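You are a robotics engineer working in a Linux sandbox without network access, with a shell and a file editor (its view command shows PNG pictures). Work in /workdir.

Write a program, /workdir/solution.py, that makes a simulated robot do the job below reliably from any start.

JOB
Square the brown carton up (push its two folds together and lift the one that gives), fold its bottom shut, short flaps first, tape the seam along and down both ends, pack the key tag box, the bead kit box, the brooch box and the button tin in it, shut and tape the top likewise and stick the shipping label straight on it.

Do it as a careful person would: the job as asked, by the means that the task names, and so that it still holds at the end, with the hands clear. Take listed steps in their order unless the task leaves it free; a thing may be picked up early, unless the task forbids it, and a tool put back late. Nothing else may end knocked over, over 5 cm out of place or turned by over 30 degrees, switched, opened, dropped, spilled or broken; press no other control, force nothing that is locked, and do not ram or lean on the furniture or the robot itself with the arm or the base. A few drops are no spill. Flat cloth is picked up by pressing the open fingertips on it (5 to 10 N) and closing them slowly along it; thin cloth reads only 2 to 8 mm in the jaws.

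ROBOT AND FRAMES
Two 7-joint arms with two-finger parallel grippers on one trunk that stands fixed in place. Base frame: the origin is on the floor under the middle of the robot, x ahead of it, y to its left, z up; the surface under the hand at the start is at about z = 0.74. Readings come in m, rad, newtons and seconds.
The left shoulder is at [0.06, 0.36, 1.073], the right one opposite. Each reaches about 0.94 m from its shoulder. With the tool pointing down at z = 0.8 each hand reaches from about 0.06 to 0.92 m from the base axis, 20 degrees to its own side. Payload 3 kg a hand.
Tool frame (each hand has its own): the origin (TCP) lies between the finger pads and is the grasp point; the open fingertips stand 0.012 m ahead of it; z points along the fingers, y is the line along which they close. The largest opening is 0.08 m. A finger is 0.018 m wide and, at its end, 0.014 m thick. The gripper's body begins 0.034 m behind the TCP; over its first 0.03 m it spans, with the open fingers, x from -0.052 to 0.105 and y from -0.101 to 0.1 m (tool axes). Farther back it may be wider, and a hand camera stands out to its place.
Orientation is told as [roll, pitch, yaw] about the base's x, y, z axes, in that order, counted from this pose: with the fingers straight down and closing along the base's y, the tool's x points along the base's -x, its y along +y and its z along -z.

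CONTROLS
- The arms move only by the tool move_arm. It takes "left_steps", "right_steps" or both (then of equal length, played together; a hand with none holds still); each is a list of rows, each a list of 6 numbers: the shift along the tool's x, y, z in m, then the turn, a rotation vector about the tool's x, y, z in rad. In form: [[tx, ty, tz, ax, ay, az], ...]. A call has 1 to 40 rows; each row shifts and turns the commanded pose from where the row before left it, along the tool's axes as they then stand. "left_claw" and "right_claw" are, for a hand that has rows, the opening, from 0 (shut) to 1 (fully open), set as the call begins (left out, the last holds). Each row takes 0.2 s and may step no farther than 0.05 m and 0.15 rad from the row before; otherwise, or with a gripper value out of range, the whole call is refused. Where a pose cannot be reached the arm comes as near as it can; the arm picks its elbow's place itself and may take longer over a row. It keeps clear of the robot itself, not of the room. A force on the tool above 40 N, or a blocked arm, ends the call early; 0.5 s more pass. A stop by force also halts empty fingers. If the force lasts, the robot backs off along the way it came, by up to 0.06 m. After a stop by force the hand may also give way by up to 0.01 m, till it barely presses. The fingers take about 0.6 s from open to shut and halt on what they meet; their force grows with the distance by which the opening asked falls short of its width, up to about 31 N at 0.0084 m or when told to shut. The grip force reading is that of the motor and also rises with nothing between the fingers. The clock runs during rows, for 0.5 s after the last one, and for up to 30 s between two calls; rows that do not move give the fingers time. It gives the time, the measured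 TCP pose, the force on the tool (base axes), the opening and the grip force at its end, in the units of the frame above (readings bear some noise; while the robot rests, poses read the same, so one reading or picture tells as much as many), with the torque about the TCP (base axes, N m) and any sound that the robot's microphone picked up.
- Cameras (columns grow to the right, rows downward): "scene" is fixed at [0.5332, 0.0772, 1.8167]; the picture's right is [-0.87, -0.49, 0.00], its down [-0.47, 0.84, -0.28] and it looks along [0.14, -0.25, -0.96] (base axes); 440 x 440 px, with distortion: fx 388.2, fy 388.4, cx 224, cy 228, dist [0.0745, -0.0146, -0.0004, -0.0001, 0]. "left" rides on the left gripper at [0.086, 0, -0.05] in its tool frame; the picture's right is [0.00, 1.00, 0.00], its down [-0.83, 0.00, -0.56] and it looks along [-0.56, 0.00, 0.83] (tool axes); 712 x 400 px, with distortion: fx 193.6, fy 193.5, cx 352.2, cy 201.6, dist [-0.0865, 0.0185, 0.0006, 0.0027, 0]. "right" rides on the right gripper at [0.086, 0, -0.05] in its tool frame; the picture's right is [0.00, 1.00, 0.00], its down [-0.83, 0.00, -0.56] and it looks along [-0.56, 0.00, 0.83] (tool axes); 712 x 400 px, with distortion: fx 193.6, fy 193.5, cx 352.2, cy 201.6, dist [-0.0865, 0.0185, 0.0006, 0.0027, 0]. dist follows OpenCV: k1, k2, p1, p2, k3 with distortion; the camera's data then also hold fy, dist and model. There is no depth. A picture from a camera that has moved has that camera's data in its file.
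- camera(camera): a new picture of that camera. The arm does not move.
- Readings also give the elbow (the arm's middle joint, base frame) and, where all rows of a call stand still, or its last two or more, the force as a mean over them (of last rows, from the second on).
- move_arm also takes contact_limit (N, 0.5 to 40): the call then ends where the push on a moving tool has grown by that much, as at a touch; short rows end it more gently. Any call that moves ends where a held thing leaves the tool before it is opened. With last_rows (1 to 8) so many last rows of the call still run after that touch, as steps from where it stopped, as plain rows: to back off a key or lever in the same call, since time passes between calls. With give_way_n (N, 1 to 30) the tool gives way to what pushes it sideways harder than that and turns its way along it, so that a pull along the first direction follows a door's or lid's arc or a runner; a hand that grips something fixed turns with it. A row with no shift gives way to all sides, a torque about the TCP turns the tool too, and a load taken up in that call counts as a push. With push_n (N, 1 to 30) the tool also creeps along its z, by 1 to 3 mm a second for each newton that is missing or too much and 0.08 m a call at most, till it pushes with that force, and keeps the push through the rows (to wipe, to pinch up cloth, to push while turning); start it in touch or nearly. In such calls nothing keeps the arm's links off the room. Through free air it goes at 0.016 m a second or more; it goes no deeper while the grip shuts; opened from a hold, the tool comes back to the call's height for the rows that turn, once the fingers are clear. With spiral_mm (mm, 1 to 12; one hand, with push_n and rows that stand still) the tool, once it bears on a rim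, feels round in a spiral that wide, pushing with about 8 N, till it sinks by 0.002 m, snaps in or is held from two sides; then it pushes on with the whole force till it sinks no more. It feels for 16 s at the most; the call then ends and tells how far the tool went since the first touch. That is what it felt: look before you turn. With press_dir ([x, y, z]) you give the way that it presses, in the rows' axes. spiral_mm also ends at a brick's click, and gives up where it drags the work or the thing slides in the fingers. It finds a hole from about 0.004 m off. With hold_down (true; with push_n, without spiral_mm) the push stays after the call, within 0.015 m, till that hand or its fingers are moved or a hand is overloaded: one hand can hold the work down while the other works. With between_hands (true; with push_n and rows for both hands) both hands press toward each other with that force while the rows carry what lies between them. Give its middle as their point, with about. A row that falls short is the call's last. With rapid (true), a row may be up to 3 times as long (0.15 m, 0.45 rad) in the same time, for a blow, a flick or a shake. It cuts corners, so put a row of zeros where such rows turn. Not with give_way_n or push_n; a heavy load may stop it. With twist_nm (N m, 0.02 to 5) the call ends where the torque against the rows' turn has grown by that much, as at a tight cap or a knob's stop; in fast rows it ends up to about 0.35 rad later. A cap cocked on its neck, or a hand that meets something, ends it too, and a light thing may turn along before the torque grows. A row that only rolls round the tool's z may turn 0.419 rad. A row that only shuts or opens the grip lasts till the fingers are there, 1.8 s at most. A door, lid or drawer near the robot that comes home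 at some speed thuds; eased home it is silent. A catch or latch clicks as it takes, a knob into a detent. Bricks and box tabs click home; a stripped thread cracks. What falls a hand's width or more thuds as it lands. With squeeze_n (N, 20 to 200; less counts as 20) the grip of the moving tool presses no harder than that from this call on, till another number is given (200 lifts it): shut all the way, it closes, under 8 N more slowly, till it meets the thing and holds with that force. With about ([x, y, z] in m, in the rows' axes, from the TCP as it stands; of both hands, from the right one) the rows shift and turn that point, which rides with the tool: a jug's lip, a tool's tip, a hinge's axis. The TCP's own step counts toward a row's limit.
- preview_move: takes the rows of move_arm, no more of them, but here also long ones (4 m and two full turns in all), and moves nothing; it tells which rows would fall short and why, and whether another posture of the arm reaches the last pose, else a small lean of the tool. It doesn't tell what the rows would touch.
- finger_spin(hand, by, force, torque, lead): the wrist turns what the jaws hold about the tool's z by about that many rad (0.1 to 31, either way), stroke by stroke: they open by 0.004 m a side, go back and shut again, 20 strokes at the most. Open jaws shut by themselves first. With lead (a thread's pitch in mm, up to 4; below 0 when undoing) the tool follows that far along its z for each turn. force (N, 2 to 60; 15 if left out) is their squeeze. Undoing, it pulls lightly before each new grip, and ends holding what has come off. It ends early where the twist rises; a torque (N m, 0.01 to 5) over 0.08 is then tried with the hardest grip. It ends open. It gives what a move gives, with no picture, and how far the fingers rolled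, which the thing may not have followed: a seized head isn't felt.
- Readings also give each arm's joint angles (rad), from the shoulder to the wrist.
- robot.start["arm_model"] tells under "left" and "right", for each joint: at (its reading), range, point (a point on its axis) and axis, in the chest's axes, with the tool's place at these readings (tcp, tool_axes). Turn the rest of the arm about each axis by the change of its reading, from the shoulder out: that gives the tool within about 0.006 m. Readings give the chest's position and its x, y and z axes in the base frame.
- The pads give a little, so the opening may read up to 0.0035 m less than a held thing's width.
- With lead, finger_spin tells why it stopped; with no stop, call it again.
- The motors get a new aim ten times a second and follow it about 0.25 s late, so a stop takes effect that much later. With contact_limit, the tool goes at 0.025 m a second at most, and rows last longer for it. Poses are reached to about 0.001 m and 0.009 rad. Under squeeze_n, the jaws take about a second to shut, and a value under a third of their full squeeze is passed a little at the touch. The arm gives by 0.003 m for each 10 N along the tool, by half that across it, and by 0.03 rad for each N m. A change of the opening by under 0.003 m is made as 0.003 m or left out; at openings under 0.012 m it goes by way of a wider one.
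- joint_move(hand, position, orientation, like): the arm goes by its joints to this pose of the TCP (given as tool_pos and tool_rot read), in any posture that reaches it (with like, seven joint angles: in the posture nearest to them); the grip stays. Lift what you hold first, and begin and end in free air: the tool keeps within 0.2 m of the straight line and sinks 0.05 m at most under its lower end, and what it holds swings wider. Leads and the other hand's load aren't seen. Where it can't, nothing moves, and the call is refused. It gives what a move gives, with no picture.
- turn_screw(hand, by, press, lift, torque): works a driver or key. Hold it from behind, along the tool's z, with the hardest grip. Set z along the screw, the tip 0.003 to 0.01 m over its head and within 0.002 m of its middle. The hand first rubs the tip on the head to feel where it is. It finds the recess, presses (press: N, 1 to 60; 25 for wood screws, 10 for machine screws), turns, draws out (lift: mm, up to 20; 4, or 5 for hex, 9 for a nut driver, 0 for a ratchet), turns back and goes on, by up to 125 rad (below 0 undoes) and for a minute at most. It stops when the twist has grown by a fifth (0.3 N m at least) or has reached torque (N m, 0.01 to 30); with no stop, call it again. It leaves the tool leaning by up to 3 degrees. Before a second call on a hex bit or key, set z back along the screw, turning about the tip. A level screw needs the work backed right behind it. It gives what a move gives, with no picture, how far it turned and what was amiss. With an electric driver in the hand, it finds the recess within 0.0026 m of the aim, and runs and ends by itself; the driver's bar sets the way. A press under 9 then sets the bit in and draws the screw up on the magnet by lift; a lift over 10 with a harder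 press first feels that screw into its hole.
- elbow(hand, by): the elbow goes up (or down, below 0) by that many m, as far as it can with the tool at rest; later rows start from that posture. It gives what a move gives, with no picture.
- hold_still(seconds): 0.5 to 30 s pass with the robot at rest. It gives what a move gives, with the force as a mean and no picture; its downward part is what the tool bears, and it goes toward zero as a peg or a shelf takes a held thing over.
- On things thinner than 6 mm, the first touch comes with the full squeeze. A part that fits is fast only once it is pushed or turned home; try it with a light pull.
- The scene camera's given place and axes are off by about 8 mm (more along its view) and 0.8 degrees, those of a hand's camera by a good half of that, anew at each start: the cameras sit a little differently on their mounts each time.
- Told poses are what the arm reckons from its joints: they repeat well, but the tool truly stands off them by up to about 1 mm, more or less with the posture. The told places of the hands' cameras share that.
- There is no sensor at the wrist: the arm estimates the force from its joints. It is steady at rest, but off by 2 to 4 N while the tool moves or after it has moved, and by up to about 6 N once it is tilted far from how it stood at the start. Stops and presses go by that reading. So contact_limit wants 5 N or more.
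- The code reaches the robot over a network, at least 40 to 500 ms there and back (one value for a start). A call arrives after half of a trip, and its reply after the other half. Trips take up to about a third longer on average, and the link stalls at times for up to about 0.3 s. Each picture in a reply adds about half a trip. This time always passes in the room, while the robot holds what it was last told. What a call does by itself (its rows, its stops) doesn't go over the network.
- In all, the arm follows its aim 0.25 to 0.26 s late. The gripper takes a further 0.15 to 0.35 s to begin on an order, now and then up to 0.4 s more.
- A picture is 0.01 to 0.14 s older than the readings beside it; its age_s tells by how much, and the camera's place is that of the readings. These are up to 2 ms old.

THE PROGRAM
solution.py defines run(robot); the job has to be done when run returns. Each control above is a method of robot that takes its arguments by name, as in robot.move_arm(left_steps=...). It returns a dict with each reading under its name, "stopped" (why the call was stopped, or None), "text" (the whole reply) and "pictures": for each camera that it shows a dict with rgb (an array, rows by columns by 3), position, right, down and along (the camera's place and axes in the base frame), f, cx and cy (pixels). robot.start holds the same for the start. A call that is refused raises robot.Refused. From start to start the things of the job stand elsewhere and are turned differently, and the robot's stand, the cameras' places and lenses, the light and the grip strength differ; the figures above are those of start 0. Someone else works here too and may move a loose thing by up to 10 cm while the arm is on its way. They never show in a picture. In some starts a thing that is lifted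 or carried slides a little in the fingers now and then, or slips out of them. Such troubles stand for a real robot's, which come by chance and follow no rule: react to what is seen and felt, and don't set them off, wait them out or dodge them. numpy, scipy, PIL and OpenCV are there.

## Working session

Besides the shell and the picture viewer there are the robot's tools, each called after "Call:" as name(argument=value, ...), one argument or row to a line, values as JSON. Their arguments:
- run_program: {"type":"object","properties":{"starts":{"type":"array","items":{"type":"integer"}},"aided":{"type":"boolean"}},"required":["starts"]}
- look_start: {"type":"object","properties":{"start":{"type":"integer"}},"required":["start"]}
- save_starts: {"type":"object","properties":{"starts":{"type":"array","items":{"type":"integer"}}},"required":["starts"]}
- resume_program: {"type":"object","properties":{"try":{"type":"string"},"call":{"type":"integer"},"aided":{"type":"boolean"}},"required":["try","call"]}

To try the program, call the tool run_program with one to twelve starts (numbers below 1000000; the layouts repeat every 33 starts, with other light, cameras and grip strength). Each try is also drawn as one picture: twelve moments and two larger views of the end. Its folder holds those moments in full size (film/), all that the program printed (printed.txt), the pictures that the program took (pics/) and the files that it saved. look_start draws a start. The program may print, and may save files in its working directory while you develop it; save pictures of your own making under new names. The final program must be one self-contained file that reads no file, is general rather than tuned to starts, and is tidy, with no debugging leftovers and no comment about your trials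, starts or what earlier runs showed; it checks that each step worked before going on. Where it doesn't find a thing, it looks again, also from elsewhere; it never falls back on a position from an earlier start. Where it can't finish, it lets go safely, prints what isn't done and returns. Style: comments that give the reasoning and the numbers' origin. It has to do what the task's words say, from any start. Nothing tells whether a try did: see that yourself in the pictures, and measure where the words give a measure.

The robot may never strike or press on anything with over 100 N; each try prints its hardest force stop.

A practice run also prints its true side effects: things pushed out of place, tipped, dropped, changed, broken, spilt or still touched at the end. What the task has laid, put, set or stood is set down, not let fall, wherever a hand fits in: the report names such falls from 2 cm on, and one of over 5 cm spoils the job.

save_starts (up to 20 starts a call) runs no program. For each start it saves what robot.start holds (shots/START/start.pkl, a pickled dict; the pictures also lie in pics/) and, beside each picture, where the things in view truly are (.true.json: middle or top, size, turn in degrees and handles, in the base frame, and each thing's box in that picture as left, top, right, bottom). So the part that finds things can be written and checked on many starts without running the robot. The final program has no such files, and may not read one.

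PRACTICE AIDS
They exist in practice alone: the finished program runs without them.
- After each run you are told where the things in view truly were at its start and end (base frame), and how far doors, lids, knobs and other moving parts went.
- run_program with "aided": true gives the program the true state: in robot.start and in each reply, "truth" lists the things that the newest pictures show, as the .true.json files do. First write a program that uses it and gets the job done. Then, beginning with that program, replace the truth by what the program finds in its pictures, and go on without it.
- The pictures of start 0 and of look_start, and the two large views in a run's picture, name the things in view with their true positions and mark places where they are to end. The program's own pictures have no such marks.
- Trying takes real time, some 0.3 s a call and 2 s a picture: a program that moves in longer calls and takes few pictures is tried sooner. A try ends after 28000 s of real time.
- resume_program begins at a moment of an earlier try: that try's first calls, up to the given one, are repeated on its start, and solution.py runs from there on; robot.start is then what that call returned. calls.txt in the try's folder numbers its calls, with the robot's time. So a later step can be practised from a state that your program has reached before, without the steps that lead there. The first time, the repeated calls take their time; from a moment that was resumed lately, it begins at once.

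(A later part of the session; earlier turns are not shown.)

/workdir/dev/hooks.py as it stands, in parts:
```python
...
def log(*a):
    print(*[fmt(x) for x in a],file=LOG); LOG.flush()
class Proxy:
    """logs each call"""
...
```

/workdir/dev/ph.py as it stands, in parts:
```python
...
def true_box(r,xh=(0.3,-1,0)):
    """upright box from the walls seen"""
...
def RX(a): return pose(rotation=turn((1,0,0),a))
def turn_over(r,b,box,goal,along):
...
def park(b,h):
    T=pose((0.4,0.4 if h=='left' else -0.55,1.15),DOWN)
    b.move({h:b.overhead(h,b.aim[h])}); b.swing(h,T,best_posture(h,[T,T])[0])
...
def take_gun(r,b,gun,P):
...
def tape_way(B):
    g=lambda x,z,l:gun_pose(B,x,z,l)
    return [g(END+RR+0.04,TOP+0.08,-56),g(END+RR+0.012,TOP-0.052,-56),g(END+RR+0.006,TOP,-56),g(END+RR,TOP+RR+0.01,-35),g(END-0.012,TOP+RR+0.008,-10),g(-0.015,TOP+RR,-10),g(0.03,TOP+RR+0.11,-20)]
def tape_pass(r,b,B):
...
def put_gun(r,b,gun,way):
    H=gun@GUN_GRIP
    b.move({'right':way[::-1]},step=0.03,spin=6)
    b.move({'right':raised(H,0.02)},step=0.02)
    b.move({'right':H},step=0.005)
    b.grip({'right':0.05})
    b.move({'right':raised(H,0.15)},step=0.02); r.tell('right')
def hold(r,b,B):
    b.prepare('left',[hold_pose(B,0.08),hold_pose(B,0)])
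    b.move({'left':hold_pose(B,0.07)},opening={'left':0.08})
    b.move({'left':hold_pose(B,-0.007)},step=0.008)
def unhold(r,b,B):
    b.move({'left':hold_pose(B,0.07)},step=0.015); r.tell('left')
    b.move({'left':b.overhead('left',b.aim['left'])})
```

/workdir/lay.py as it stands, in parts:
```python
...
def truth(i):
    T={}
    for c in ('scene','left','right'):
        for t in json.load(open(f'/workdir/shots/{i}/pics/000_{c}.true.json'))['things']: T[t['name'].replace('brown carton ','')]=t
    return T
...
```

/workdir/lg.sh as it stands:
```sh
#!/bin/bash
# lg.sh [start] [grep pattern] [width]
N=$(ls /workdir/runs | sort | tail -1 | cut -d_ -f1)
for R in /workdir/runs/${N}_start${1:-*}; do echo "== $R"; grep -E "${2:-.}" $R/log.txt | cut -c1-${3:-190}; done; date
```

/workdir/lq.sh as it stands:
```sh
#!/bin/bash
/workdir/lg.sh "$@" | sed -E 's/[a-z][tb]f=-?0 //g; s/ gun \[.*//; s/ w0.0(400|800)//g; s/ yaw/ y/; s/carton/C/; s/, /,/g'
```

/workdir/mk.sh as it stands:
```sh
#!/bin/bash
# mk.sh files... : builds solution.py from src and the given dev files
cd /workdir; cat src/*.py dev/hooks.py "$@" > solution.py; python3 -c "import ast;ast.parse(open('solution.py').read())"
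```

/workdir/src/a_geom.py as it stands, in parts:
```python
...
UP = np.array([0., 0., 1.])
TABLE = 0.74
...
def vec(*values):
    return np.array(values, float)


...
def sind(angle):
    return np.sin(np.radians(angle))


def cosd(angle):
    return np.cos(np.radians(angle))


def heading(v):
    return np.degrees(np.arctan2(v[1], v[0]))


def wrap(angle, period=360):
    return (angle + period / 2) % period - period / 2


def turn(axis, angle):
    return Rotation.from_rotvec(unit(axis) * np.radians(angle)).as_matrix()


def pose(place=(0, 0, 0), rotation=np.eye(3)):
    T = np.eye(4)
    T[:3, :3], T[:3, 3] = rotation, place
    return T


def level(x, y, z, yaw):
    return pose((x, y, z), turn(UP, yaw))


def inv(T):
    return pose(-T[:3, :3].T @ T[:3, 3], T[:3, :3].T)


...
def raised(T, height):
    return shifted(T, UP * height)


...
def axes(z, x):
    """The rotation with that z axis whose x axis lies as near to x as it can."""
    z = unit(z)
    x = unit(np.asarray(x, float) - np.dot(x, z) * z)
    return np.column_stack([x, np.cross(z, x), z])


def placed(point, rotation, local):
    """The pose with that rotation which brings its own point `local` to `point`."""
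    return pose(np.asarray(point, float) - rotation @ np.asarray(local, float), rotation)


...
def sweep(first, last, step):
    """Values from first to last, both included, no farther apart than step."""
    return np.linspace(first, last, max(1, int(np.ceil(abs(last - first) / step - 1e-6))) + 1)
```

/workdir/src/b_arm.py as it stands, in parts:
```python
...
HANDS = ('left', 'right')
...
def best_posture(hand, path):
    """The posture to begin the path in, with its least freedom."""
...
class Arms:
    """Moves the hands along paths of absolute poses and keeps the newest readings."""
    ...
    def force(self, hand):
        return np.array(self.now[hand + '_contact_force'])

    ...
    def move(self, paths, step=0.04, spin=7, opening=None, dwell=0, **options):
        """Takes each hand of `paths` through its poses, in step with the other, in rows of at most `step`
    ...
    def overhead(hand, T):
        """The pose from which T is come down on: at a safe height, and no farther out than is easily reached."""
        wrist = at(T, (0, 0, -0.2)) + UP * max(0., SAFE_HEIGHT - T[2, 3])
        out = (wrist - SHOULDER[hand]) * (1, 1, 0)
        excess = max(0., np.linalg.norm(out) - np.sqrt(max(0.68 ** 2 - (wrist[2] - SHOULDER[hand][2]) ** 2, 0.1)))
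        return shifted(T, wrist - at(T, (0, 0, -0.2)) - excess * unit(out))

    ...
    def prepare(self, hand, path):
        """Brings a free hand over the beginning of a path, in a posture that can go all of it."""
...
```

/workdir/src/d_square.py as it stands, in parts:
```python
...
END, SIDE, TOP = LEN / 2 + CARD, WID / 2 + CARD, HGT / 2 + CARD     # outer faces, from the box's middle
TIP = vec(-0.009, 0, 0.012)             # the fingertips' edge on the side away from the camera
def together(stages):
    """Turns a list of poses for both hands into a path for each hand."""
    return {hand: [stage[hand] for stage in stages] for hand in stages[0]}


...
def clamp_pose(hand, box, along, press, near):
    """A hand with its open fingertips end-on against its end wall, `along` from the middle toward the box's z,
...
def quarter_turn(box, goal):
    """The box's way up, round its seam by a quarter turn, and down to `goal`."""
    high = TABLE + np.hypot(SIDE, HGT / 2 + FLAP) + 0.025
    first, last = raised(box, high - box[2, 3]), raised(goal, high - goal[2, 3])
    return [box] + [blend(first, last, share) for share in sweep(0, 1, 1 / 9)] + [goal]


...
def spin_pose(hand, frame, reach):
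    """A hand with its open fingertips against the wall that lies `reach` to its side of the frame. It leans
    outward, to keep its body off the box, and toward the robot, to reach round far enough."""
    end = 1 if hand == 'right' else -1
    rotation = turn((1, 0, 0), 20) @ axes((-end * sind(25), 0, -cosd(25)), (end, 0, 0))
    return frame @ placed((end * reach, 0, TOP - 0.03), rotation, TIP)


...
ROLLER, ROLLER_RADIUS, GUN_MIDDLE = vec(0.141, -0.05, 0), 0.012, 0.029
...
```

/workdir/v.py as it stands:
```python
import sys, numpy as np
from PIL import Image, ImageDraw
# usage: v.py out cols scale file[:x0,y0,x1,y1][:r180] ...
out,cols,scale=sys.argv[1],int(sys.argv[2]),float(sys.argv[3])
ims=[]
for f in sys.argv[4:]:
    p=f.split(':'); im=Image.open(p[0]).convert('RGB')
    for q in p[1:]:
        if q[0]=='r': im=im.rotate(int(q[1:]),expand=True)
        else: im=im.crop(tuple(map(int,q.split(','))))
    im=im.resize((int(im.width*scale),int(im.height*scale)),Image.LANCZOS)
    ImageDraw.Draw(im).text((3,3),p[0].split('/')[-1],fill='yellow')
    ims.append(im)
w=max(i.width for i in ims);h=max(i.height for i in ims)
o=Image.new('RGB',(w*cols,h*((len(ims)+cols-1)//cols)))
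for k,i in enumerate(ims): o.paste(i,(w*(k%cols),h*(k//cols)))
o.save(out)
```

```bash
cd /workdir && P=runs/074_start15/pics; python3 v.py tmp/a.png 2 1.0 $P/170_left.png $P/179_right.png; python3 v.py tmp/b.png 1 2.0 $P/188_scene.png:60,120,330,380; python3 v.py tmp/a.png 2 1 tmp/a.png:0,0,712,400 tmp/a.png:712,0,1424,400 tmp/b.png; cat col.py kk.py
```

```text
exec(open('/workdir/kk.py').read())
HS=np.array([(0,y,-0.064,0.035) for y in (-0.07,-0.035,0,0.035,0.07)]+[(0.08,0,-0.075,0.03),(-0.02,0,-0.07,0.035),(0,0.03,-0.02,0.02),(0,-0.03,-0.02,0.02)])
def balls(hand,Q):
    """n x m x 4 spheres"""
    R,p,P,D=chain(hand,Q); out=[]
    def seg(a,b,r,n):
        for s in np.linspace(0,1,n): out.append(np.c_[a+(b-a)*s,np.full(len(a),r)])
    seg(P[:,0],P[:,2],0.065,5); seg(P[:,3],P[:,3],0.075,1)
    fz=D[:,4]*MIRROR[hand][4]
    seg(P[:,4]-fz*0.33,P[:,4],0.062,7)
    w=p-R[:,:,2]*0.207
    seg(w-R[:,:,2]*0.04,w+R[:,:,2]*0.09,0.05,4)
    for s in HS: out.append(np.c_[p+R@s[:3],np.full(len(p),s[3])])
    return np.stack(out,1)
GS=np.array([(a,-0.0165,0,0.018) for a in (-0.14,-0.11,-0.08,-0.05)]+[(0.038+0.03*cosd(t),0.007+0.03*sind(t),0,0.032) for t in range(0,360,60)]+[(0.125,-0.04,0,0.03)])
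def gunballs(Ts,G):
    return np.array([np.c_[at(T@inv(G),GS[:,:3]),GS[:,3]] for T in Ts])
def gap(A,B):
    d=np.linalg.norm(A[...,:,None,:3]-B[...,None,:,:3],axis=-1)-A[...,:,None,3]-B[...,None,:,3]
    return d.min((-1,-2))
def track(h,q,path): return np.array([Q[0] for Q,_,_ in follow(h,q,path)]),densify(path)
def half_pass(B,G,l0=-54,l1=-20,l2=-5,lc=-64,xe=-0.045,depth=0.055):
    g=lambda x,z,l:gun_pose(B,x,z,l,G)
    return [g(END+RR+0.04,TOP+0.08,l0),g(END+RR+0.02,TOP-depth,l0),g(END+RR,TOP-depth,l0),g(END+RR,TOP,l0)]+[g(END+RR*cosd(a),TOP+RR*sind(a),l0+(l1-l0)*a/90) for a in (30,60,90)]+[g(END-0.04,TOP+RR,l2),g(xe,TOP+RR,l2),g(xe,TOP+RR,lc),g(xe+0.03,TOP+0.08,lc)]
def hold_both(B,x,z,lean=40,yaw=-20):
    R=turn(UP,yaw)@axes(vec(sind(lean),0,-cosd(lean)),(0,0,1))
    return B@placed(vec(x,0,TOP+z),R,(-0.009,0,0.012))
import os,glob; os.chdir('/workdir/tmp')
for f in sorted(glob.glob('/workdir/src/[a-d]_*.py')): exec(open(f).read())
np.set_printoptions(precision=2,suppress=True,linewidth=170)
ROLLER=vec(0.141,-0.050,0); RR=0.012
def gun_pose(B,x,z,lean,G,y=0.0):
    a=vec(sind(lean),0,-cosd(lean)); s=vec(cosd(lean),0,sind(lean))
    return B@placed(vec(x,y,z),np.column_stack([a,s,np.cross(a,s)]),ROLLER)@G
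def grasp(t,cam,a=-0.042): return pose((a,-0.0165,0),axes((sind(t),0,-cosd(t)),(cam,0,0)))
def show(h,q,path,every=4):
    tr=list(follow(h,q,path))
    for Q,P,F in tr[::every]+tr[-1:]: print(Q[0],'E',P[0,3],'W',P[0,4],'%.2f@%d'%(F.min(),F.argmin()+1))
def tape_paths(B,G,l0=-58,l1=-12,l2=40,l3=75,lc=26):
    g=lambda x,z,l:gun_pose(B,x,z,l,G)
    p1=[g(END+RR+0.03,TOP+0.05,l0),g(END+RR+0.02,TOP-0.045,l0),g(END+RR,TOP-0.045,l0),g(END+RR,TOP,l0)]+[g(END+RR*cosd(a),TOP+RR*sind(a),l0+(l1-l0)*a/90) for a in (30,60,90)]
    p2=[g(END,TOP+RR,l1),g(0,TOP+RR,(l1+l2)/2),g(-END,TOP+RR,l2)]
    p3=[g(-END,TOP+RR,l2)]+[g(-END-RR*sind(a),TOP+RR*cosd(a),l2+(l3-l2)*a/90) for a in (30,60,90)]+[g(-END-RR,TOP-0.045,l3),g(-END-RR,TOP-0.045,50),g(-END-RR,TOP-0.045,lc),g(-END-RR-0.03,TOP,lc)]
    return p1,p2,p3
```

View /workdir/tmp/a.png

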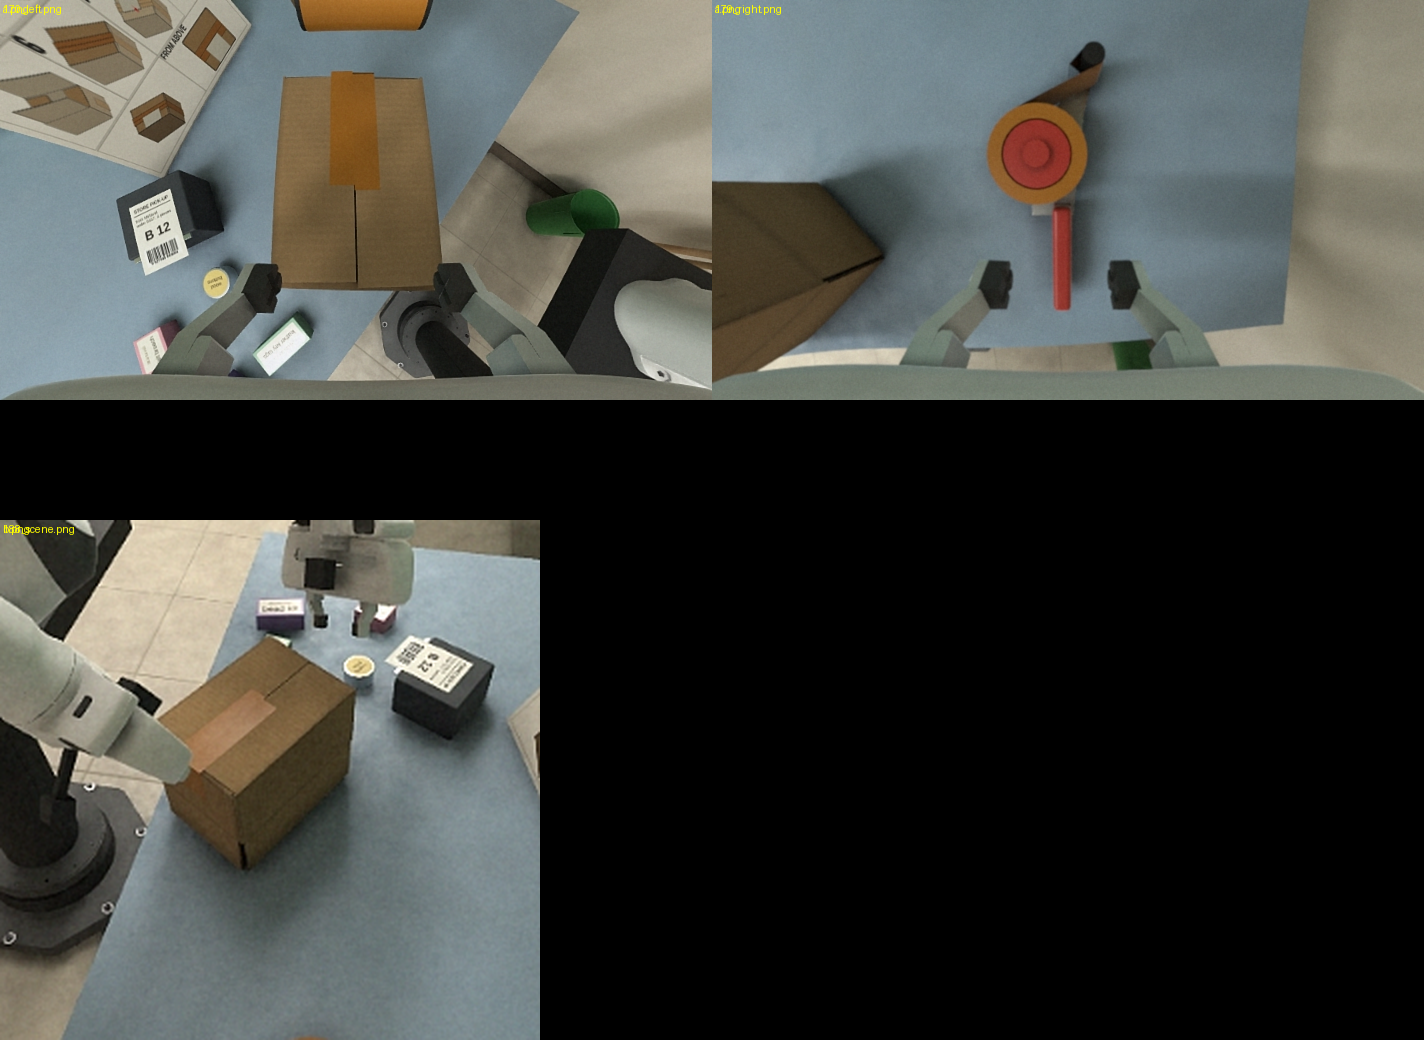

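```bash
cd /workdir && cat >> dev/ph.py <<'EOF'
def spin_box(r,b,box,goal,by):
    want=heading(box[:3,0])+by; first_time=True
    def both(F,reach,h=0.): return {k:raised(spin_pose(k,F,reach),h) for k in HANDS}
    while abs(by)>3:
        psi=heading(box[:3,0]); first=wrap(psi+77,90)-77
        if by<0 and first<-117: first+=90
        if by>0 and first>-37: first-=90
        reach=END if round((first-psi)/90)%2==0 else SIDE
        part=np.clip(by,-124-first,-30-first)
        way=[level(*(box[:3,3]+(goal[:3,3]-box[:3,3])*a/part),first+a) for a in sweep(0,part,6)]
        if first_time:
            for h in HANDS: b.prepare(h,[raised(spin_pose(h,way[0],END+0.025),0.07)]+[spin_pose(h,level(*box[:3,3],a),END) for a in (*sweep(first,-124,15),*sweep(-124,-30,15))])
        else:
            b.move(together([both(level(*box[:3,3],a),END+0.025,0.07) for a in sweep(last,first,15)]))
        first_time=False
        b.move(together([both(way[0],reach+0.025,0.07),both(way[0],reach+0.025)]),opening={h:0.06 for h in HANDS},step=0.03)
        b.move(both(way[0],reach-0.005),step=0.006)
        b.move(together([both(F,reach-0.005) for F in way]),step=0.02,spin=6)
        b.move(together([both(way[-1],reach+0.025),both(way[-1],reach+0.025,0.07)]),step=0.015)
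        last=first+part
        box=true_box(r,turn(UP,psi+part)[:,0]); by=by-part-wrap(heading(box[:3,0])-psi-part)
    return true_box(r)
EOF
cat > dev/x7.py <<'EOF'
def run(robot):
    r=Proxy(robot,145); b=Arms(r)
    B=level(0.629,-0.1995,0.866,-52)
    gun=level(0.72,-0.591,TABLE+GUN_MIDDLE,-4)
    B=spin_box(r,b,B,B,-180)
    b.move({'left':b.overhead('left',b.aim['left'])})
    way=take_gun(r,b,gun,tape_way(B))
    hold(r,b,B); tape_pass(r,b,B); unhold(r,b,B); put_gun(r,b,gun,way)
    B=true_box(r); park(b,'left'); park(b,'right')
    lying=level(0.65,-0.2,TABLE+SIDE+0.002,-75)@RX(90)
    turn_over(r,b,B@RX(180),lying,-0.02)
    turn_over(r,b,lying,level(0.65,-0.2,0.795,-75),0.035)
    true_box(r)
EOF
./mk.sh dev/ph.py dev/x7.py
```

```text
(no output)
```

Call:
resume_program(
  try="074_start15",
  call=145,
  aided=true,
)

```text
start 15: the program crashed; ended at 418 s after 69 calls; force stops 0; side effects: none; picture: runs/075_start15/film.png
truly, at the start (base frame, m): brown carton middle [0.623, -0.202, 0.742], turned -93.0 degrees; key tag box middle [0.573, 0.063, 0.754], turned 80.0 degrees; brown carton inside top [0.578, -0.2, 0.818], turned -93.0 degrees; bead kit box middle [0.567, 0.178, 0.757], turned 12.0 degrees; brooch box middle [0.735, 0.208, 0.756], turned -22.0 degrees; button tin middle [0.725, 0.06, 0.754], turned 59.0 degrees; shipping label middle [0.835, 0.037, 0.815], turned -117.0 degrees; brown carton left wall middle [0.624, -0.167, 0.748], turned to 2.0 degrees (shut 90.0, open 0.0); brown carton left bottom flap middle [0.539, -0.163, 0.748], turned to 0.0 degrees (shut 90.0, open 0.0); brown carton front bottom flap middle [0.534, -0.198, 0.742], turned to 0.0 degrees (shut 90.0, open 0.0); brown carton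 back wall middle [0.616, -0.351, 0.751], turned to 178.0 degrees (shut 90.0, open 0.0); brown carton left top flap middle [0.709, -0.17, 0.748], turned to 0.0 degrees (shut 90.0, open 0.0); brown carton front top flap middle [0.711, -0.205, 0.742], turned to 0.0 degrees (shut 90.0, open 0.0); brown carton back bottom flap middle [0.527, -0.347, 0.751], turned to 0.0 degrees (shut 90.0, open 0.0); brown carton back top flap middle [0.705, -0.355, 0.751], turned to 0.0 degrees (shut 90.0, open 0.0); brown carton right wall middle [0.614, -0.387, 0.744], turned to 2.0 degrees (shut 90.0, open 0.0)
truly, at the end (base frame, m): brown carton middle [0.687, -0.155, 0.866], turned 130.0 degrees; key tag box middle [0.573, 0.063, 0.754], turned 80.0 degrees; brown carton inside top [0.628, -0.204, 0.911], turned 130.0 degrees; bead kit box middle [0.567, 0.178, 0.757], turned 12.0 degrees; brooch box middle [0.735, 0.208, 0.756], turned -22.0 degrees; button tin middle [0.725, 0.06, 0.754], turned 59.0 degrees; shipping label middle [0.835, 0.037, 0.815], turned -117.0 degrees; brown carton left bottom flap middle [0.675, -0.258, 0.913], turned to 90.0 degrees (shut 90.0, open 0.0); brown carton back bottom flap middle [0.595, -0.225, 0.917], turned to 90.3 degrees (shut 90.0, open 0.0); brown carton right bottom flap middle [0.578, -0.147, 0.913], turned to 90.0 degrees (shut 90.0, open 0.0); brown carton left wall middle [0.698, -0.288, 0.866], turned to 87.9 degrees (shut 90.0, open 0.0); brown carton front bottom flap middle [0.658, -0.179, 0.917], turned to 90.3 degrees (shut 90.0, open 0.0); brown carton right wall middle [0.554, -0.117, 0.866], turned to 87.9 degrees (shut 90.0, open 0.0); brown carton back wall middle [0.566, -0.25, 0.866], turned to 92.1 degrees (shut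 90.0, open 0.0); brown carton back top flap middle [0.567, -0.249, 0.778], turned to 1.6 degrees (shut 90.0, open 0.0); red tape gun middle [0.726, -0.591, 0.769], turned -4.0 degrees
truly, parts that move: brown carton left wall turns from 90 (shut) to 0 (open) degrees: 2 at the start, 2 to 88 on the way, 87.9 at the end; brown carton left bottom flap turns from 90 (shut) to 0 (open) degrees: 0 at the start, 0 to 90 on the way, 90 at the end; brown carton front bottom flap turns from 90 (shut) to 0 (open) degrees: 0 at the start, 0 to 90.3 on the way, 90.3 at the end; brown carton back wall turns from 90 (shut) to 0 (open) degrees: 178 at the start, 92 to 178 on the way, 92.1 at the end; brown carton left top flap turns from 90 (shut) to 0 (open) degrees: 0 at the start, 0 to 0 on the way, -0 at the end; brown carton front top flap turns from 90 (shut) to 0 (open) degrees: 0 at the start, 0 to 0.8 on the way, 0.8 at the end; brown carton back bottom flap turns from 90 (shut) to 0 (open) degrees: 0 at the start, 0 to 90.3 on the way, 90.3 at the end; brown carton back top flap turns from 90 (shut) to 0 (open) degrees: 0 at the start, 0 to 1.8 on the way, 1.6 at the end
Traceback (most recent call last):
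  File "solution.py", line 640, in run
    turn_over(r,b,B@RX(180),lying,-0.02)
    ~~~~~~~~~^^^^^^^^^^^^^^^^^^^^^^^^^^^
  File "solution.py", line 504, in turn_over
    b.move({h:P[h][0] for h in HANDS},opening={h:0.035 for h in HANDS})
    ~~~~~~^^^^^^^^^^^^^^^^^^^^^^^^^^^^^^^^^^^^^^^^^^^^^^^^^^^^^^^^^^^^^
  File "solution.py", line 277, in move
    raise Trouble(stopped)
<run_path>.Trouble: the left hand fell short
```

```bash
cd /workdir && ./lq.sh 15 | cut -c1-150
```

```text
== /workdir/runs/075_start15
#146 t265  L [0.534 -0.082 1.101] F[-0.2 0.1 -0.8] 
#147 t266  R [0.68 -0.606 1.099] F[-0.8 -1.8 1.4] w0.0499 
#148 t271 joint_move R [0.704 -0.319 1.1] F[0.9 1.1 1.8] w0.0499 q[0.43 0.38 -0.62 1.6 0.76 1.42 -2.68] 
#149 t273  L [0.533 -0.082 0.897] F[-0.8 0.3 1.9] w0.0600 R [0.721 -0.321 0.897] F[3.3 0.5 1.8] w0.0600 
#150 t275  L [0.551 -0.102 0.896] F[-8.5 8.8 0.7] w0.0600 R [0.704 -0.303 0.898] F[8 -7.6 2.9] w0.0600 
#151 t278  L [0.699 -0.092 0.897] F[3.9 7.6 -2.2] w0.0600 R [0.558 -0.302 0.897] F[-5 -7 3] w0.0600 
#152 t280  L [0.712 -0.072 0.968] F[-0.9 1.2 -2.7] w0.0600 R [0.542 -0.324 0.967] F[-0.4 -0.1 2.9] w0.0600 
  BOX [0.639 -0.2055 0.866] -123.1 ['back wall','brown C','left wall','right wall']
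#154 t284  L [0.511 -0.123 0.967] F[0.6 1.1 -0.6] w0.0600 R [0.765 -0.291 0.968] F[2.4 1.2 1.3] w0.0600 
#155 t286  L [0.54 -0.144 0.896] F[-0.3 -0.7 -0.6] w0.0600 R [0.736 -0.272 0.897] F[0.8 1.8 2.7] w0.0600 
#156 t287  L [0.562 -0.159 0.896] F[-11.5 4.2 -0.2] w0.0600 R [0.714 -0.26 0.899] F[12.2 -6 3.2] w0.0600 
#157 t292  L [0.68 -0.122 0.897] F[3.8 9.4 -1.6] w0.0600 R [0.577 -0.274 0.897] F[-4.4 -6.5 2.6] w0.0600 
#158 t294  L [0.693 -0.101 0.966] F[-1.8 1.3 -2.3] w0.0600 R [0.563 -0.295 0.967] F[-0.1 -1.2 2.8] w0.0600 
  BOX [0.6205 -0.1925 0.866] 145 ['back wall','brown C','left wall','right wall']
#160 t298  L [0.494 -0.108 0.967] F[-0.3 -0.9 1.7] w0.0600 R [0.744 -0.282 0.967] F[2.1 -0.7 2] w0.0600 
#161 t300  L [0.494 -0.108 0.896] F[0 -1 0.2] w0.0600 R [0.745 -0.282 0.897] F[2 1.9 1] w0.0600 
#162 t301  L [0.516 -0.124 0.896] F[-8.7 5.3 -0.3] w0.0600 R [0.723 -0.27 0.899] F[11.2 -3.7 2.1] w0.0600 
#163 t303  L [0.55 -0.103 0.896] F[-5.9 8.4 -0.9] w0.0600 R [0.705 -0.303 0.899] F[7.9 -7.2 1.8] w0.0600 
#164 t305  L [0.534 -0.082 0.967] F[-0.7 -0.3 -1.5] w0.0600 R [0.722 -0.321 0.967] F[1.6 0.6 1.7] w0.0600 
  BOX [0.6275 -0.2025 0.866] 128.7 ['back wall','brown C','left wall','right wall']
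  BOX [0.6275 -0.2025 0.866] -51.3 ['back wall','brown C','left wall','right wall']
#167 t306  L [0.534 -0.082 1.101] F[1.7 0.6 0.4] w0.0600 
#168 t308  R [0.706 -0.32 1.1] F[2.3 1.4 0.8] w0.0600 
#169 t313 joint_move R [0.679 -0.605 1.1] F[-0.9 -1.4 3.2] w0.0600 q[-1.66 0.58 1.41 1.95 -0.68 0.69 -3.04] 
way 0
#170 t315  R [0.679 -0.604 0.84] F[-0.3 2 3.4] w0.0499 
#171 t316  R [0.679 -0.604 0.77] F[0.8 -0.3 5.3] w0.0499 
#172 t318  R [0.679 -0.604 0.77] F[-0.9 0.4 6.6] w0.0219 
#173 t320  R [0.679 -0.604 0.798] F[-0.5 -0.3 -0.7] w0.0221 
#174 t328  R [0.81 -0.456 1.074] F[1.8 0.5 -0.5] w0.0221 
#175 t330  R [0.837 -0.463 1.073] F[3.1 -0.2 1.7] w0.0221 
  TRUTH#176  bbf=90 bw=92 fbf=90 lbf=90 lw=88 rbf=90 rw=88 C [0.688,-0.155,0.866] y 130.0 tilt 90
#177 t336  L [0.57 -0.131 1.1] F[-0.4 1.5 -0.2] w0.0600 
#178 t337  L [0.569 -0.131 1.005] F[-0.8 1.3 -1.5] 
#179 t339  L [0.57 -0.132 0.933] F[0.4 1.2 9.2] w0.0798 
#180 t342  R [0.82 -0.442 0.942] F[3.4 -1.3 0.1] w0.0221 
#181 t343  R [0.82 -0.442 0.942] F[3.9 -0.3 0.2] w0.0221 
#182 t344  R [0.817 -0.438 0.941] F[1.3 -0.2 -0.4] w0.0221 
#183 t345  R [0.814 -0.436 0.942] F[2.2 0.2 -0.6] w0.0221 
#184 t346  R [0.813 -0.434 0.941] F[5.5 -3.9 -0.2] w0.0221 
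#185 t348  R [0.812 -0.434 0.942] F[6.7 -5.6 1.6] w0.0221 
wall 0.01423
#186 t350  R [0.811 -0.433 0.988] F[6 -4.5 0.2] w0.0221 >> heard: rip,rip
#187 t354  R [0.731 -0.332 1.112] F[2.7 -1.2 1.2] w0.0221 
#188 t356  R [0.731 -0.332 1.112] F[2.5 -1 1] w0.0221 
#189 t357  R [0.732 -0.332 1.109] F[1.4 -1.6 0.5] w0.0221 
#190 t358  R [0.732 -0.332 1.107] F[1.8 -0.7 3.7] w0.0221 >> heard: rip
#191 t359  R [0.731 -0.332 1.106] F[-0.3 -1.6 9.7] w0.0221 
top 0.00872
#192 t363  R [0.659 -0.244 1.106] F[2.8 -1 8.7] w0.0221 >> heard: rip,rip
#193 t365  R [0.705 -0.299 1.201] F[2.4 -2.5 -0.3] w0.0221 >> heard: snap
  TRUTH#194  bbf=90 btf=2 bw=92 fbf=90 lbf=90 rbf=90 rw=88 C [0.687,-0.155,0.866] y 130.0 tilt 90
#195 t367  L [0.57 -0.13 1.006] F[0.3 0.7 -0.1] 
  TRUTH#196  bbf=90 bw=92 fbf=90 lbf=90 lw=88 rbf=90 rw=88 C [0.687,-0.155,0.866] y 130.0 tilt 90
#197 t369  L [0.57 -0.131 1.101] F[-0.2 1.6 -2.4] 
#198 t378  R [0.677 -0.527 1.056] F[-0.2 0.2 -0.5] w0.0221 
#199 t380  R [0.68 -0.606 1.039] F[-0.4 -1.1 -2] w0.0221 
#200 t384  R [0.68 -0.605 0.789] F[-0.6 -1.8 -0.7] w0.0221 
#201 t385  R [0.681 -0.605 0.77] F[-0.6 -0.9 0.3] w0.0221 
#202 t386  R [0.681 -0.606 0.77] F[-1.7 -0.9 5.1] w0.0499 
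#203 t388  R [0.681 -0.606 0.919] F[-0.7 0.1 3.3] w0.0499 
  TRUTH#204  bbf=90 btf=2 bw=92 fbf=90 lbf=90 lw=88 rbf=90 rw=88 C [0.687,-0.155,0.866] y 130.0 tilt 90
  BOX [0.6265 -0.2025 0.866] -51.3 ['back wall','brown C','left wall','right wall']
#206 t390  L [0.57 -0.131 1.1] F[0 0.8 -0.1] 
#207 t395 joint_move L [0.4 0.4 1.15] F[-1 2.1 -0.3] q[0.89 -0.99 -0.71 2.46 -0.58 1.55 0.47] 
#208 t397  R [0.68 -0.606 1.1] F[-0.2 1.5 2.4] w0.0499 
#209 t402 joint_move R [0.4 -0.55 1.15] F[-0.3 0.1 1.4] w0.0499 q[0.66 -0.93 -0.85 2.34 -0.64 1.53 0.09] 
#210 t404  L [0.4 0.4 1.15] F[0 0.4 -2.2] 
#211 t409 joint_move L [0.5 -0.109 1.1] F[-0.3 0.8 -2.3] q[2.22 0.28 -1.44 2.19 2.85 0.54 -2.63] 
#212 t410  R [0.4 -0.55 1.15] F[-0.4 -0.3 0.8] w0.0499 
#213 t416 joint_move R [0.603 -0.33 1.099] F[4.7 1.2 4.6] w0.0499 q[-2.64 -1.24 1.63 1.31 1.79 2.96 -2.58] 
#214 t418  L [0.5 -0.109 1.054] F[0.8 0.4 -2.1] w0.0355 R [0.632 -0.336 1.029] F[3 1 4.4] w0.0349 
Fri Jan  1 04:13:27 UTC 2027
```

```bash
cd /workdir && cat > tmp/k3.py <<'EOF'
exec(open('/workdir/kk.py').read())
def RX(a): return pose(rotation=turn((1,0,0),a))
def roll(box,goal,along):
    way=quarter_turn(box,goal); out=[]
    for h in HANDS:
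        best=-9
        for n in (-8,0,8):
            P=[clamp_pose(h,box,along,-0.025,n)]+[clamp_pose(h,B,along,0.006,n) for B in way]+[clamp_pose(h,goal,along,-0.02,n)]
            P=[Arms.overhead(h,P[0])]+P+[raised(P[-1],0.15)]
            best=max(best,best_posture(h,P)[1])
        out.append(best)
    return '%5.2f/%5.2f'%tuple(out)
import sys
for x,y in ((0.58,-0.1),(0.58,-0.2),(0.65,-0.1),(0.65,-0.2),(0.72,-0.1),(0.72,-0.2)):
  for psi in (-65,-80,-95,-110):
    L=level(x,y,TABLE+SIDE,psi)@RX(90); U=level(x,y,0.866,psi); D=level(x,y,0.794,psi)
    print(x,y,psi,'R0',roll(L,U,0.02),'RA',roll(U@RX(180),L,-0.02),'RB',roll(L,D,0.035),flush=True)
EOF
time python3 tmp/k3.py
```

```text
0.58 -0.1 -65 R0  0.53/ 0.57 RA  0.42/ 0.55 RB  0.45/ 0.57
0.58 -0.1 -80 R0  0.63/ 0.57 RA  0.59/ 0.58 RB  0.55/ 0.56
0.58 -0.1 -95 R0  0.58/ 0.58 RA  0.59/ 0.60 RB  0.58/ 0.58
0.58 -0.1 -110 R0  0.53/ 0.46 RA  0.55/ 0.35 RB  0.53/ 0.41
0.58 -0.2 -65 R0  0.25/ 0.57 RA  0.26/ 0.56 RB  0.31/ 0.52
0.58 -0.2 -80 R0  0.63/ 0.60 RA  0.56/ 0.59 RB  0.63/ 0.61
0.58 -0.2 -95 R0  0.61/ 0.61 RA  0.57/ 0.60 RB  0.59/ 0.61
0.58 -0.2 -110 R0  0.53/ 0.59 RA  0.53/ 0.42 RB  0.51/ 0.54
0.65 -0.1 -65 R0  0.53/ 0.16 RA  0.54/ 0.45 RB  0.49/-0.12
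0.65 -0.1 -80 R0  0.61/ 0.53 RA  0.62/ 0.54 RB  0.61/ 0.57
0.65 -0.1 -95 R0  0.58/ 0.58 RA  0.57/ 0.57 RB  0.56/ 0.57
0.65 -0.1 -110 R0  0.42/ 0.61 RA  0.49/ 0.56 RB  0.29/ 0.58
0.65 -0.2 -65 R0  0.55/-2.75 RA  0.42/ 0.29 RB  0.52/-4.98
0.65 -0.2 -80 R0  0.63/ 0.53 RA  0.62/ 0.55 RB  0.60/ 0.57
0.65 -0.2 -95 R0  0.57/ 0.57 RA  0.49/ 0.58 RB  0.54/ 0.57
0.65 -0.2 -110 R0  0.13/ 0.58 RA  0.46/ 0.61 RB -0.79/ 0.58
0.72 -0.1 -65 R0  0.63/-9.00 RA  0.63/-9.00 RB  0.58/-9.00
0.72 -0.1 -80 R0  0.61/ 0.37 RA  0.55/ 0.50 RB  0.58/ 0.23
0.72 -0.1 -95 R0  0.53/ 0.53 RA  0.52/ 0.56 RB  0.44/ 0.57
0.72 -0.1 -110 R0 -9.00/ 0.62 RA -0.09/ 0.58 RB -9.00/ 0.61
0.72 -0.2 -65 R0  0.62/-9.00 RA  0.58/-9.00 RB  0.62/-9.00
0.72 -0.2 -80 R0  0.62/ 0.11 RA  0.57/ 0.45 RB  0.56/-0.41
0.72 -0.2 -95 R0  0.32/ 0.53 RA  0.51/ 0.54 RB  0.17/ 0.53
0.72 -0.2 -110 R0 -9.00/ 0.58 RA -5.69/ 0.58 RB -9.00/ 0.57
real	0m16.749s
user	0m16.550s
sys	0m0.153s
```

```bash
cd /workdir && cat > dev/x7.py <<'EOF'
def run(robot):
    r=Proxy(robot,205); b=Arms(r)
    B=level(0.6265,-0.2025,0.866,-51.3)
    B=spin_box(r,b,B,level(0.64,-0.2,0.866,0),-87+51.3)
    park(b,'left'); park(b,'right')
    lying=level(0.65,-0.2,TABLE+SIDE+0.002,-87)@RX(90)
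    turn_over(r,b,B@RX(180),lying,-0.02)
    log(r.truth['brown carton'],r.truth['back wall'])
    turn_over(r,b,lying,level(0.65,-0.2,0.795,-87),0.035)
    true_box(r)
EOF
./mk.sh dev/ph.py dev/x7.py
```

```text
(no output)
```

Call:
resume_program(
  try="075_start15",
  call=205,
  aided=true,
)

```text
start 15: the program crashed; ended at 454 s after 30 calls; force stops 1, the hardest at 40 N; side effects: none; picture: runs/076_start15/film.png
truly, at the start (base frame, m): brown carton middle [0.623, -0.202, 0.742], turned -93.0 degrees; key tag box middle [0.573, 0.063, 0.754], turned 80.0 degrees; brown carton inside top [0.578, -0.2, 0.818], turned -93.0 degrees; bead kit box middle [0.567, 0.178, 0.757], turned 12.0 degrees; brooch box middle [0.735, 0.208, 0.756], turned -22.0 degrees; button tin middle [0.725, 0.06, 0.754], turned 59.0 degrees; shipping label middle [0.835, 0.037, 0.815], turned -117.0 degrees; brown carton left wall middle [0.624, -0.167, 0.748], turned to 2.0 degrees (shut 90.0, open 0.0); brown carton left bottom flap middle [0.539, -0.163, 0.748], turned to 0.0 degrees (shut 90.0, open 0.0); brown carton front bottom flap middle [0.534, -0.198, 0.742], turned to 0.0 degrees (shut 90.0, open 0.0); brown carton back wall middle [0.616, -0.351, 0.751], turned to 178.0 degrees (shut 90.0, open 0.0); brown carton left top flap middle [0.709, -0.17, 0.748], turned to 0.0 degrees (shut 90.0, open 0.0); brown carton front top flap middle [0.711, -0.205, 0.742], turned to 0.0 degrees (shut 90.0, open 0.0); brown carton back bottom flap middle [0.527, -0.347, 0.751], turned to 0.0 degrees (shut 90.0, open 0.0); brown carton back top flap middle [0.705, -0.355, 0.751], turned to 0.0 degrees (shut 90.0, open 0.0); brown carton right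 wall middle [0.614, -0.387, 0.744], turned to 2.0 degrees (shut 90.0, open 0.0)
truly, at the end (base frame, m): brown carton middle [0.651, -0.204, 0.742], turned 93.0 degrees; key tag box middle [0.572, 0.064, 0.754], turned 80.0 degrees; bead kit box middle [0.567, 0.178, 0.757], turned 12.0 degrees; brooch box middle [0.735, 0.208, 0.756], turned -22.0 degrees; button tin middle [0.725, 0.06, 0.754], turned 59.0 degrees; shipping label middle [0.835, 0.037, 0.815], turned -117.0 degrees; brown carton left wall middle [0.657, -0.313, 0.819], turned to 88.0 degrees (shut 90.0, open 0.0); brown carton right wall middle [0.646, -0.09, 0.819], turned to 88.0 degrees (shut 90.0, open 0.0); brown carton left top flap middle [0.572, -0.318, 0.819], turned to -0.0 degrees (shut 90.0, open 0.0); brown carton left bottom flap middle [0.702, -0.273, 0.817], turned to 90.0 degrees (shut 90.0, open 0.0); brown carton right bottom flap middle [0.694, -0.126, 0.82], turned to 90.0 degrees (shut 90.0, open 0.0); brown carton back wall middle [0.651, -0.199, 0.895], turned to 92.0 degrees (shut 90.0, open 0.0); brown carton back top flap middle [0.562, -0.204, 0.895], turned to 0.6 degrees (shut 90.0, open 0.0); brown carton back bottom flap middle [0.701, -0.197, 0.857], turned to 90.2 degrees (shut 90.0, open 0.0); brown carton front bottom flap middle [0.702, -0.202, 0.78], turned to 90.3 degrees (shut 90.0, open 0.0); brown carton front top flap middle [0.563, -0.209, 0.742], turned to 0.9 degrees (shut 90.0, open 0.0)
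truly, parts that move: brown carton left wall turns from 90 (shut) to 0 (open) degrees: 2 at the start, 2 to 88 on the way, 88 at the end; brown carton left bottom flap turns from 90 (shut) to 0 (open) degrees: 0 at the start, 0 to 90 on the way, 90 at the end; brown carton front bottom flap turns from 90 (shut) to 0 (open) degrees: 0 at the start, 0 to 90.3 on the way, 90.3 at the end; brown carton back wall turns from 90 (shut) to 0 (open) degrees: 178 at the start, 92 to 178 on the way, 92 at the end; brown carton left top flap turns from 90 (shut) to 0 (open) degrees: 0 at the start, 0 to 0 on the way, -0 at the end; brown carton front top flap turns from 90 (shut) to 0 (open) degrees: 0 at the start, 0 to 0.9 on the way, 0.9 at the end; brown carton back bottom flap turns from 90 (shut) to 0 (open) degrees: 0 at the start, 0 to 90.3 on the way, 90.2 at the end; brown carton back top flap turns from 90 (shut) to 0 (open) degrees: 0 at the start, 0 to 0.6 on the way, 0.6 at the end
Traceback (most recent call last):
  File "solution.py", line 638, in run
    turn_over(r,b,lying,level(0.65,-0.2,0.795,-87),0.035)
    ~~~~~~~~~^^^^^^^^^^^^^^^^^^^^^^^^^^^^^^^^^^^^^^^^^^^^
  File "solution.py", line 504, in turn_over
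    b.move({h:P[h][0] for h in HANDS},opening={h:0.035 for h in HANDS})
    ~~~~~~^^^^^^^^^^^^^^^^^^^^^^^^^^^^^^^^^^^^^^^^^^^^^^^^^^^^^^^^^^^^^
  File "solution.py", line 277, in move
    raise Trouble(stopped)
<run_path>.Trouble: stopped in row 6 (left hand): the force on the tool passed its limit at 40 N (the readings are from after the stop); the commanded pose is now the measured one
```

```bash
cd /workdir && ./lq.sh 15 | cut -c1-150 | tail -42
```

```text
== /workdir/runs/076_start15
#206 t395  L [0.529 -0.086 1.1] F[-0.6 -0.2 -0.2] 
#207 t397  R [0.681 -0.606 1.1] F[-0.7 -0.2 1.8] w0.0499 
#208 t401 joint_move R [0.703 -0.321 1.099] F[0.9 0.4 1.6] w0.0499 q[0.36 0.36 -0.54 1.6 0.73 1.41 -2.67] 
#209 t404  L [0.53 -0.085 0.896] F[-2.6 0.8 -1.2] w0.0600 R [0.72 -0.322 0.896] F[2.3 1.8 1.8] w0.0600 
#210 t405  L [0.547 -0.106 0.896] F[-6.8 8 -1.9] w0.0600 R [0.703 -0.304 0.898] F[8.2 -7.9 1.7] w0.0600 
#211 t407  L [0.633 -0.074 0.896] F[-1.2 9.4 0.2] w0.0600 R [0.643 -0.326 0.896] F[0.3 -7.9 3.5] w0.0600 
#212 t410  L [0.629 -0.048 0.966] F[-0.9 0.2 -0.7] w0.0600 R [0.646 -0.351 0.967] F[0.3 0.6 3.7] w0.0600 
  BOX [0.616 -0.2015 0.866] -85.8 ['back wall','brown C','left wall','right wall']
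  BOX [0.616 -0.2015 0.866] -85.8 ['back wall','brown C','left wall','right wall']
#215 t411  L [0.629 -0.048 1.101] F[-0.4 1.3 -2.1] w0.0600 
#216 t416 joint_move L [0.4 0.4 1.15] F[0.8 0 -0.4] w0.0600 q[0.89 -0.99 -0.71 2.46 -0.58 1.54 0.47] 
#217 t417  R [0.646 -0.352 1.1] F[1.2 0.8 2] w0.0600 
#218 t421 joint_move R [0.4 -0.55 1.15] F[0.8 1.9 1.1] w0.0600 q[0.66 -0.92 -0.85 2.34 -0.64 1.53 0.09] 
#219 t422  L [0.4 0.4 1.15] F[-0.8 -1.1 -0.5] w0.0600 
#220 t426 joint_move L [0.566 -0.053 1.1] F[0.3 1.9 -1.4] w0.0600 q[-0.47 0.29 1.03 2.09 1.67 0.83 -2.3] 
#221 t427  R [0.4 -0.55 1.15] F[0.6 0.4 0.7] w0.0600 
#222 t431 joint_move R [0.588 -0.356 1.1] F[5.1 0 4.3] w0.0600 q[-0.37 0.25 -0.02 1.96 1.15 1.82 -2.31] 
#223 t433  L [0.564 -0.053 0.888] F[-1.6 2.3 -0.9] w0.0349 R [0.587 -0.356 0.888] F[3 -0.5 5.3] w0.0349 
#224 t435  L [0.568 -0.078 0.888] F[-3 14.9 1.1] w0.0352 R [0.586 -0.332 0.888] F[4.7 -11.2 5.8] w0.0352 
  TRUTH#225  bbf=90 bw=92 fbf=90 lbf=90 lw=88 rbf=90 rw=88 C [0.695,-0.198,0.866] y 95.0 tilt 90
#226 t442  L [0.663 -0.073 0.953] F[0.7 13.6 0.9] w0.0351 R [0.676 -0.326 0.952] F[4.2 -11 3.1] w0.0352 
  TRUTH#227  bbf=90 bw=92 fbf=90 lbf=90 lw=88 rbf=90 rw=88 C [0.652,-0.202,0.835] y 92.0 tilt 1
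#228 t445  L [0.664 -0.073 0.861] F[0.1 13.1 1.7] w0.0352 R [0.675 -0.326 0.861] F[5.3 -10.6 10.1] w0.0343 
  TRUTH#229  bbf=90 btf=1 bw=92 fbf=90 lbf=90 lw=88 rbf=90 rw=88 C [0.653,-0.202,0.744] y 92.0 tilt 1
#230 t446  L [0.661 -0.053 0.861] F[0.9 1.8 -1.2] w0.0349 R [0.676 -0.346 0.86] F[4.3 -0.5 5.7] w0.0349 
#231 t448  L [0.659 -0.033 1.011] F[-0.1 2.3 -1.6] w0.0349 R [0.677 -0.366 1.009] F[3 -1.2 4] w0.0349 
  TRUTH#232  bbf=90 btf=1 bw=92 fbf=90 lbf=90 lw=88 rbf=90 rw=88 C [0.651,-0.204,0.742] y 93.0 tilt 0
{'name': 'brown C','centre': [0.651,-0.204,0.742],'size': [0.22,0.101,0.004],'yaw': 93.0,'tilt': 0,'foot_top_z': [0.74,0.743]} {'name': 'brown carton 
#233 t450  L [0.605 -0.05 1.1] F[1.9 1.3 -0.8] w0.0349 
#234 t452  R [0.623 -0.352 1.1] F[4.5 0.2 5.2] w0.0349 
#235 t454  L [0.605 -0.051 0.866] F[-0.3 0.7 -0.2] w0.0349 R [0.624 -0.353 0.866] F[5.3 -0.2 4.3] w0.0349 >> stopped in row 6 (left hand): the force o
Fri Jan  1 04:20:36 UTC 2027
```

```bash
cd /workdir && cat > dev/x7.py <<'EOF'
def run(robot):
    r=Proxy(robot,205); b=Arms(r)
    B=level(0.6265,-0.2025,0.866,-51.3); goal=vec(0.64,-0.2,0.866)
    first=True
    for lean,roll,press,gap,depth,step in ((25,20,0.005,0.06,0.03,6),(25,20,0.005,0.06,0.03,6),(25,20,0.0025,0.06,0.03,6),(25,20,0.0025,0.06,0.03,6),(12,20,0.005,0.06,0.03,6),(12,20,0.005,0.06,0.03,6),(25,5,0.005,0.06,0.03,6),(25,5,0.005,0.06,0.03,6),(25,20,0.008,0.06,0.03,6),(25,20,0.008,0.06,0.03,6),(40,20,0.005,0.06,0.03,6),(40,20,0.005,0.06,0.03,6)):
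        def sp(hand,frame,reach,h=0):
            end = 1 if hand == 'right' else -1
            rotation = turn((1, 0, 0), roll) @ axes((-end * sind(lean), 0, -cosd(lean)), (end, 0, 0))
            return raised(frame @ placed((end * reach, 0, TOP - depth), rotation, TIP),h)
        both=lambda F,reach,h=0:{k:sp(k,F,reach,h) for k in HANDS}
        psi=heading(B[:3,0]); to=-100 if psi>-75 else -55
        way=[level(*(B[:3,3]+(goal-B[:3,3])*s),psi+(to-psi)*s) for s in sweep(0,1,step/45)]
        if first:
            for h in HANDS: b.prepare(h,[sp(h,way[0],END+0.025,0.07)]+[sp(h,F,END) for F in way])
        first=False
        b.move(together([both(way[0],END+0.025,0.07),both(way[0],END+0.025)]),opening={h:gap for h in HANDS},step=0.03)
        b.move(both(way[0],END-press),step=0.006)
        b.move(together([both(F,END-press) for F in way]),step=0.02,spin=step+0.5)
        F=b.force('left')-b.force('right')
        b.move(together([both(way[-1],END+0.025),both(way[-1],END+0.025,0.07)]),step=0.015)
        B=true_box(r); log('@',lean,roll,press,gap,depth,'to',to,np.round((inv(way[-1])@B)[:2,3]*1000),round(heading(B[:3,0])-to,1),'F',round(-F@way[-1][:3,0]/2,1))
EOF
./mk.sh dev/ph.py dev/x7.py
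```

```text
(no output)
```

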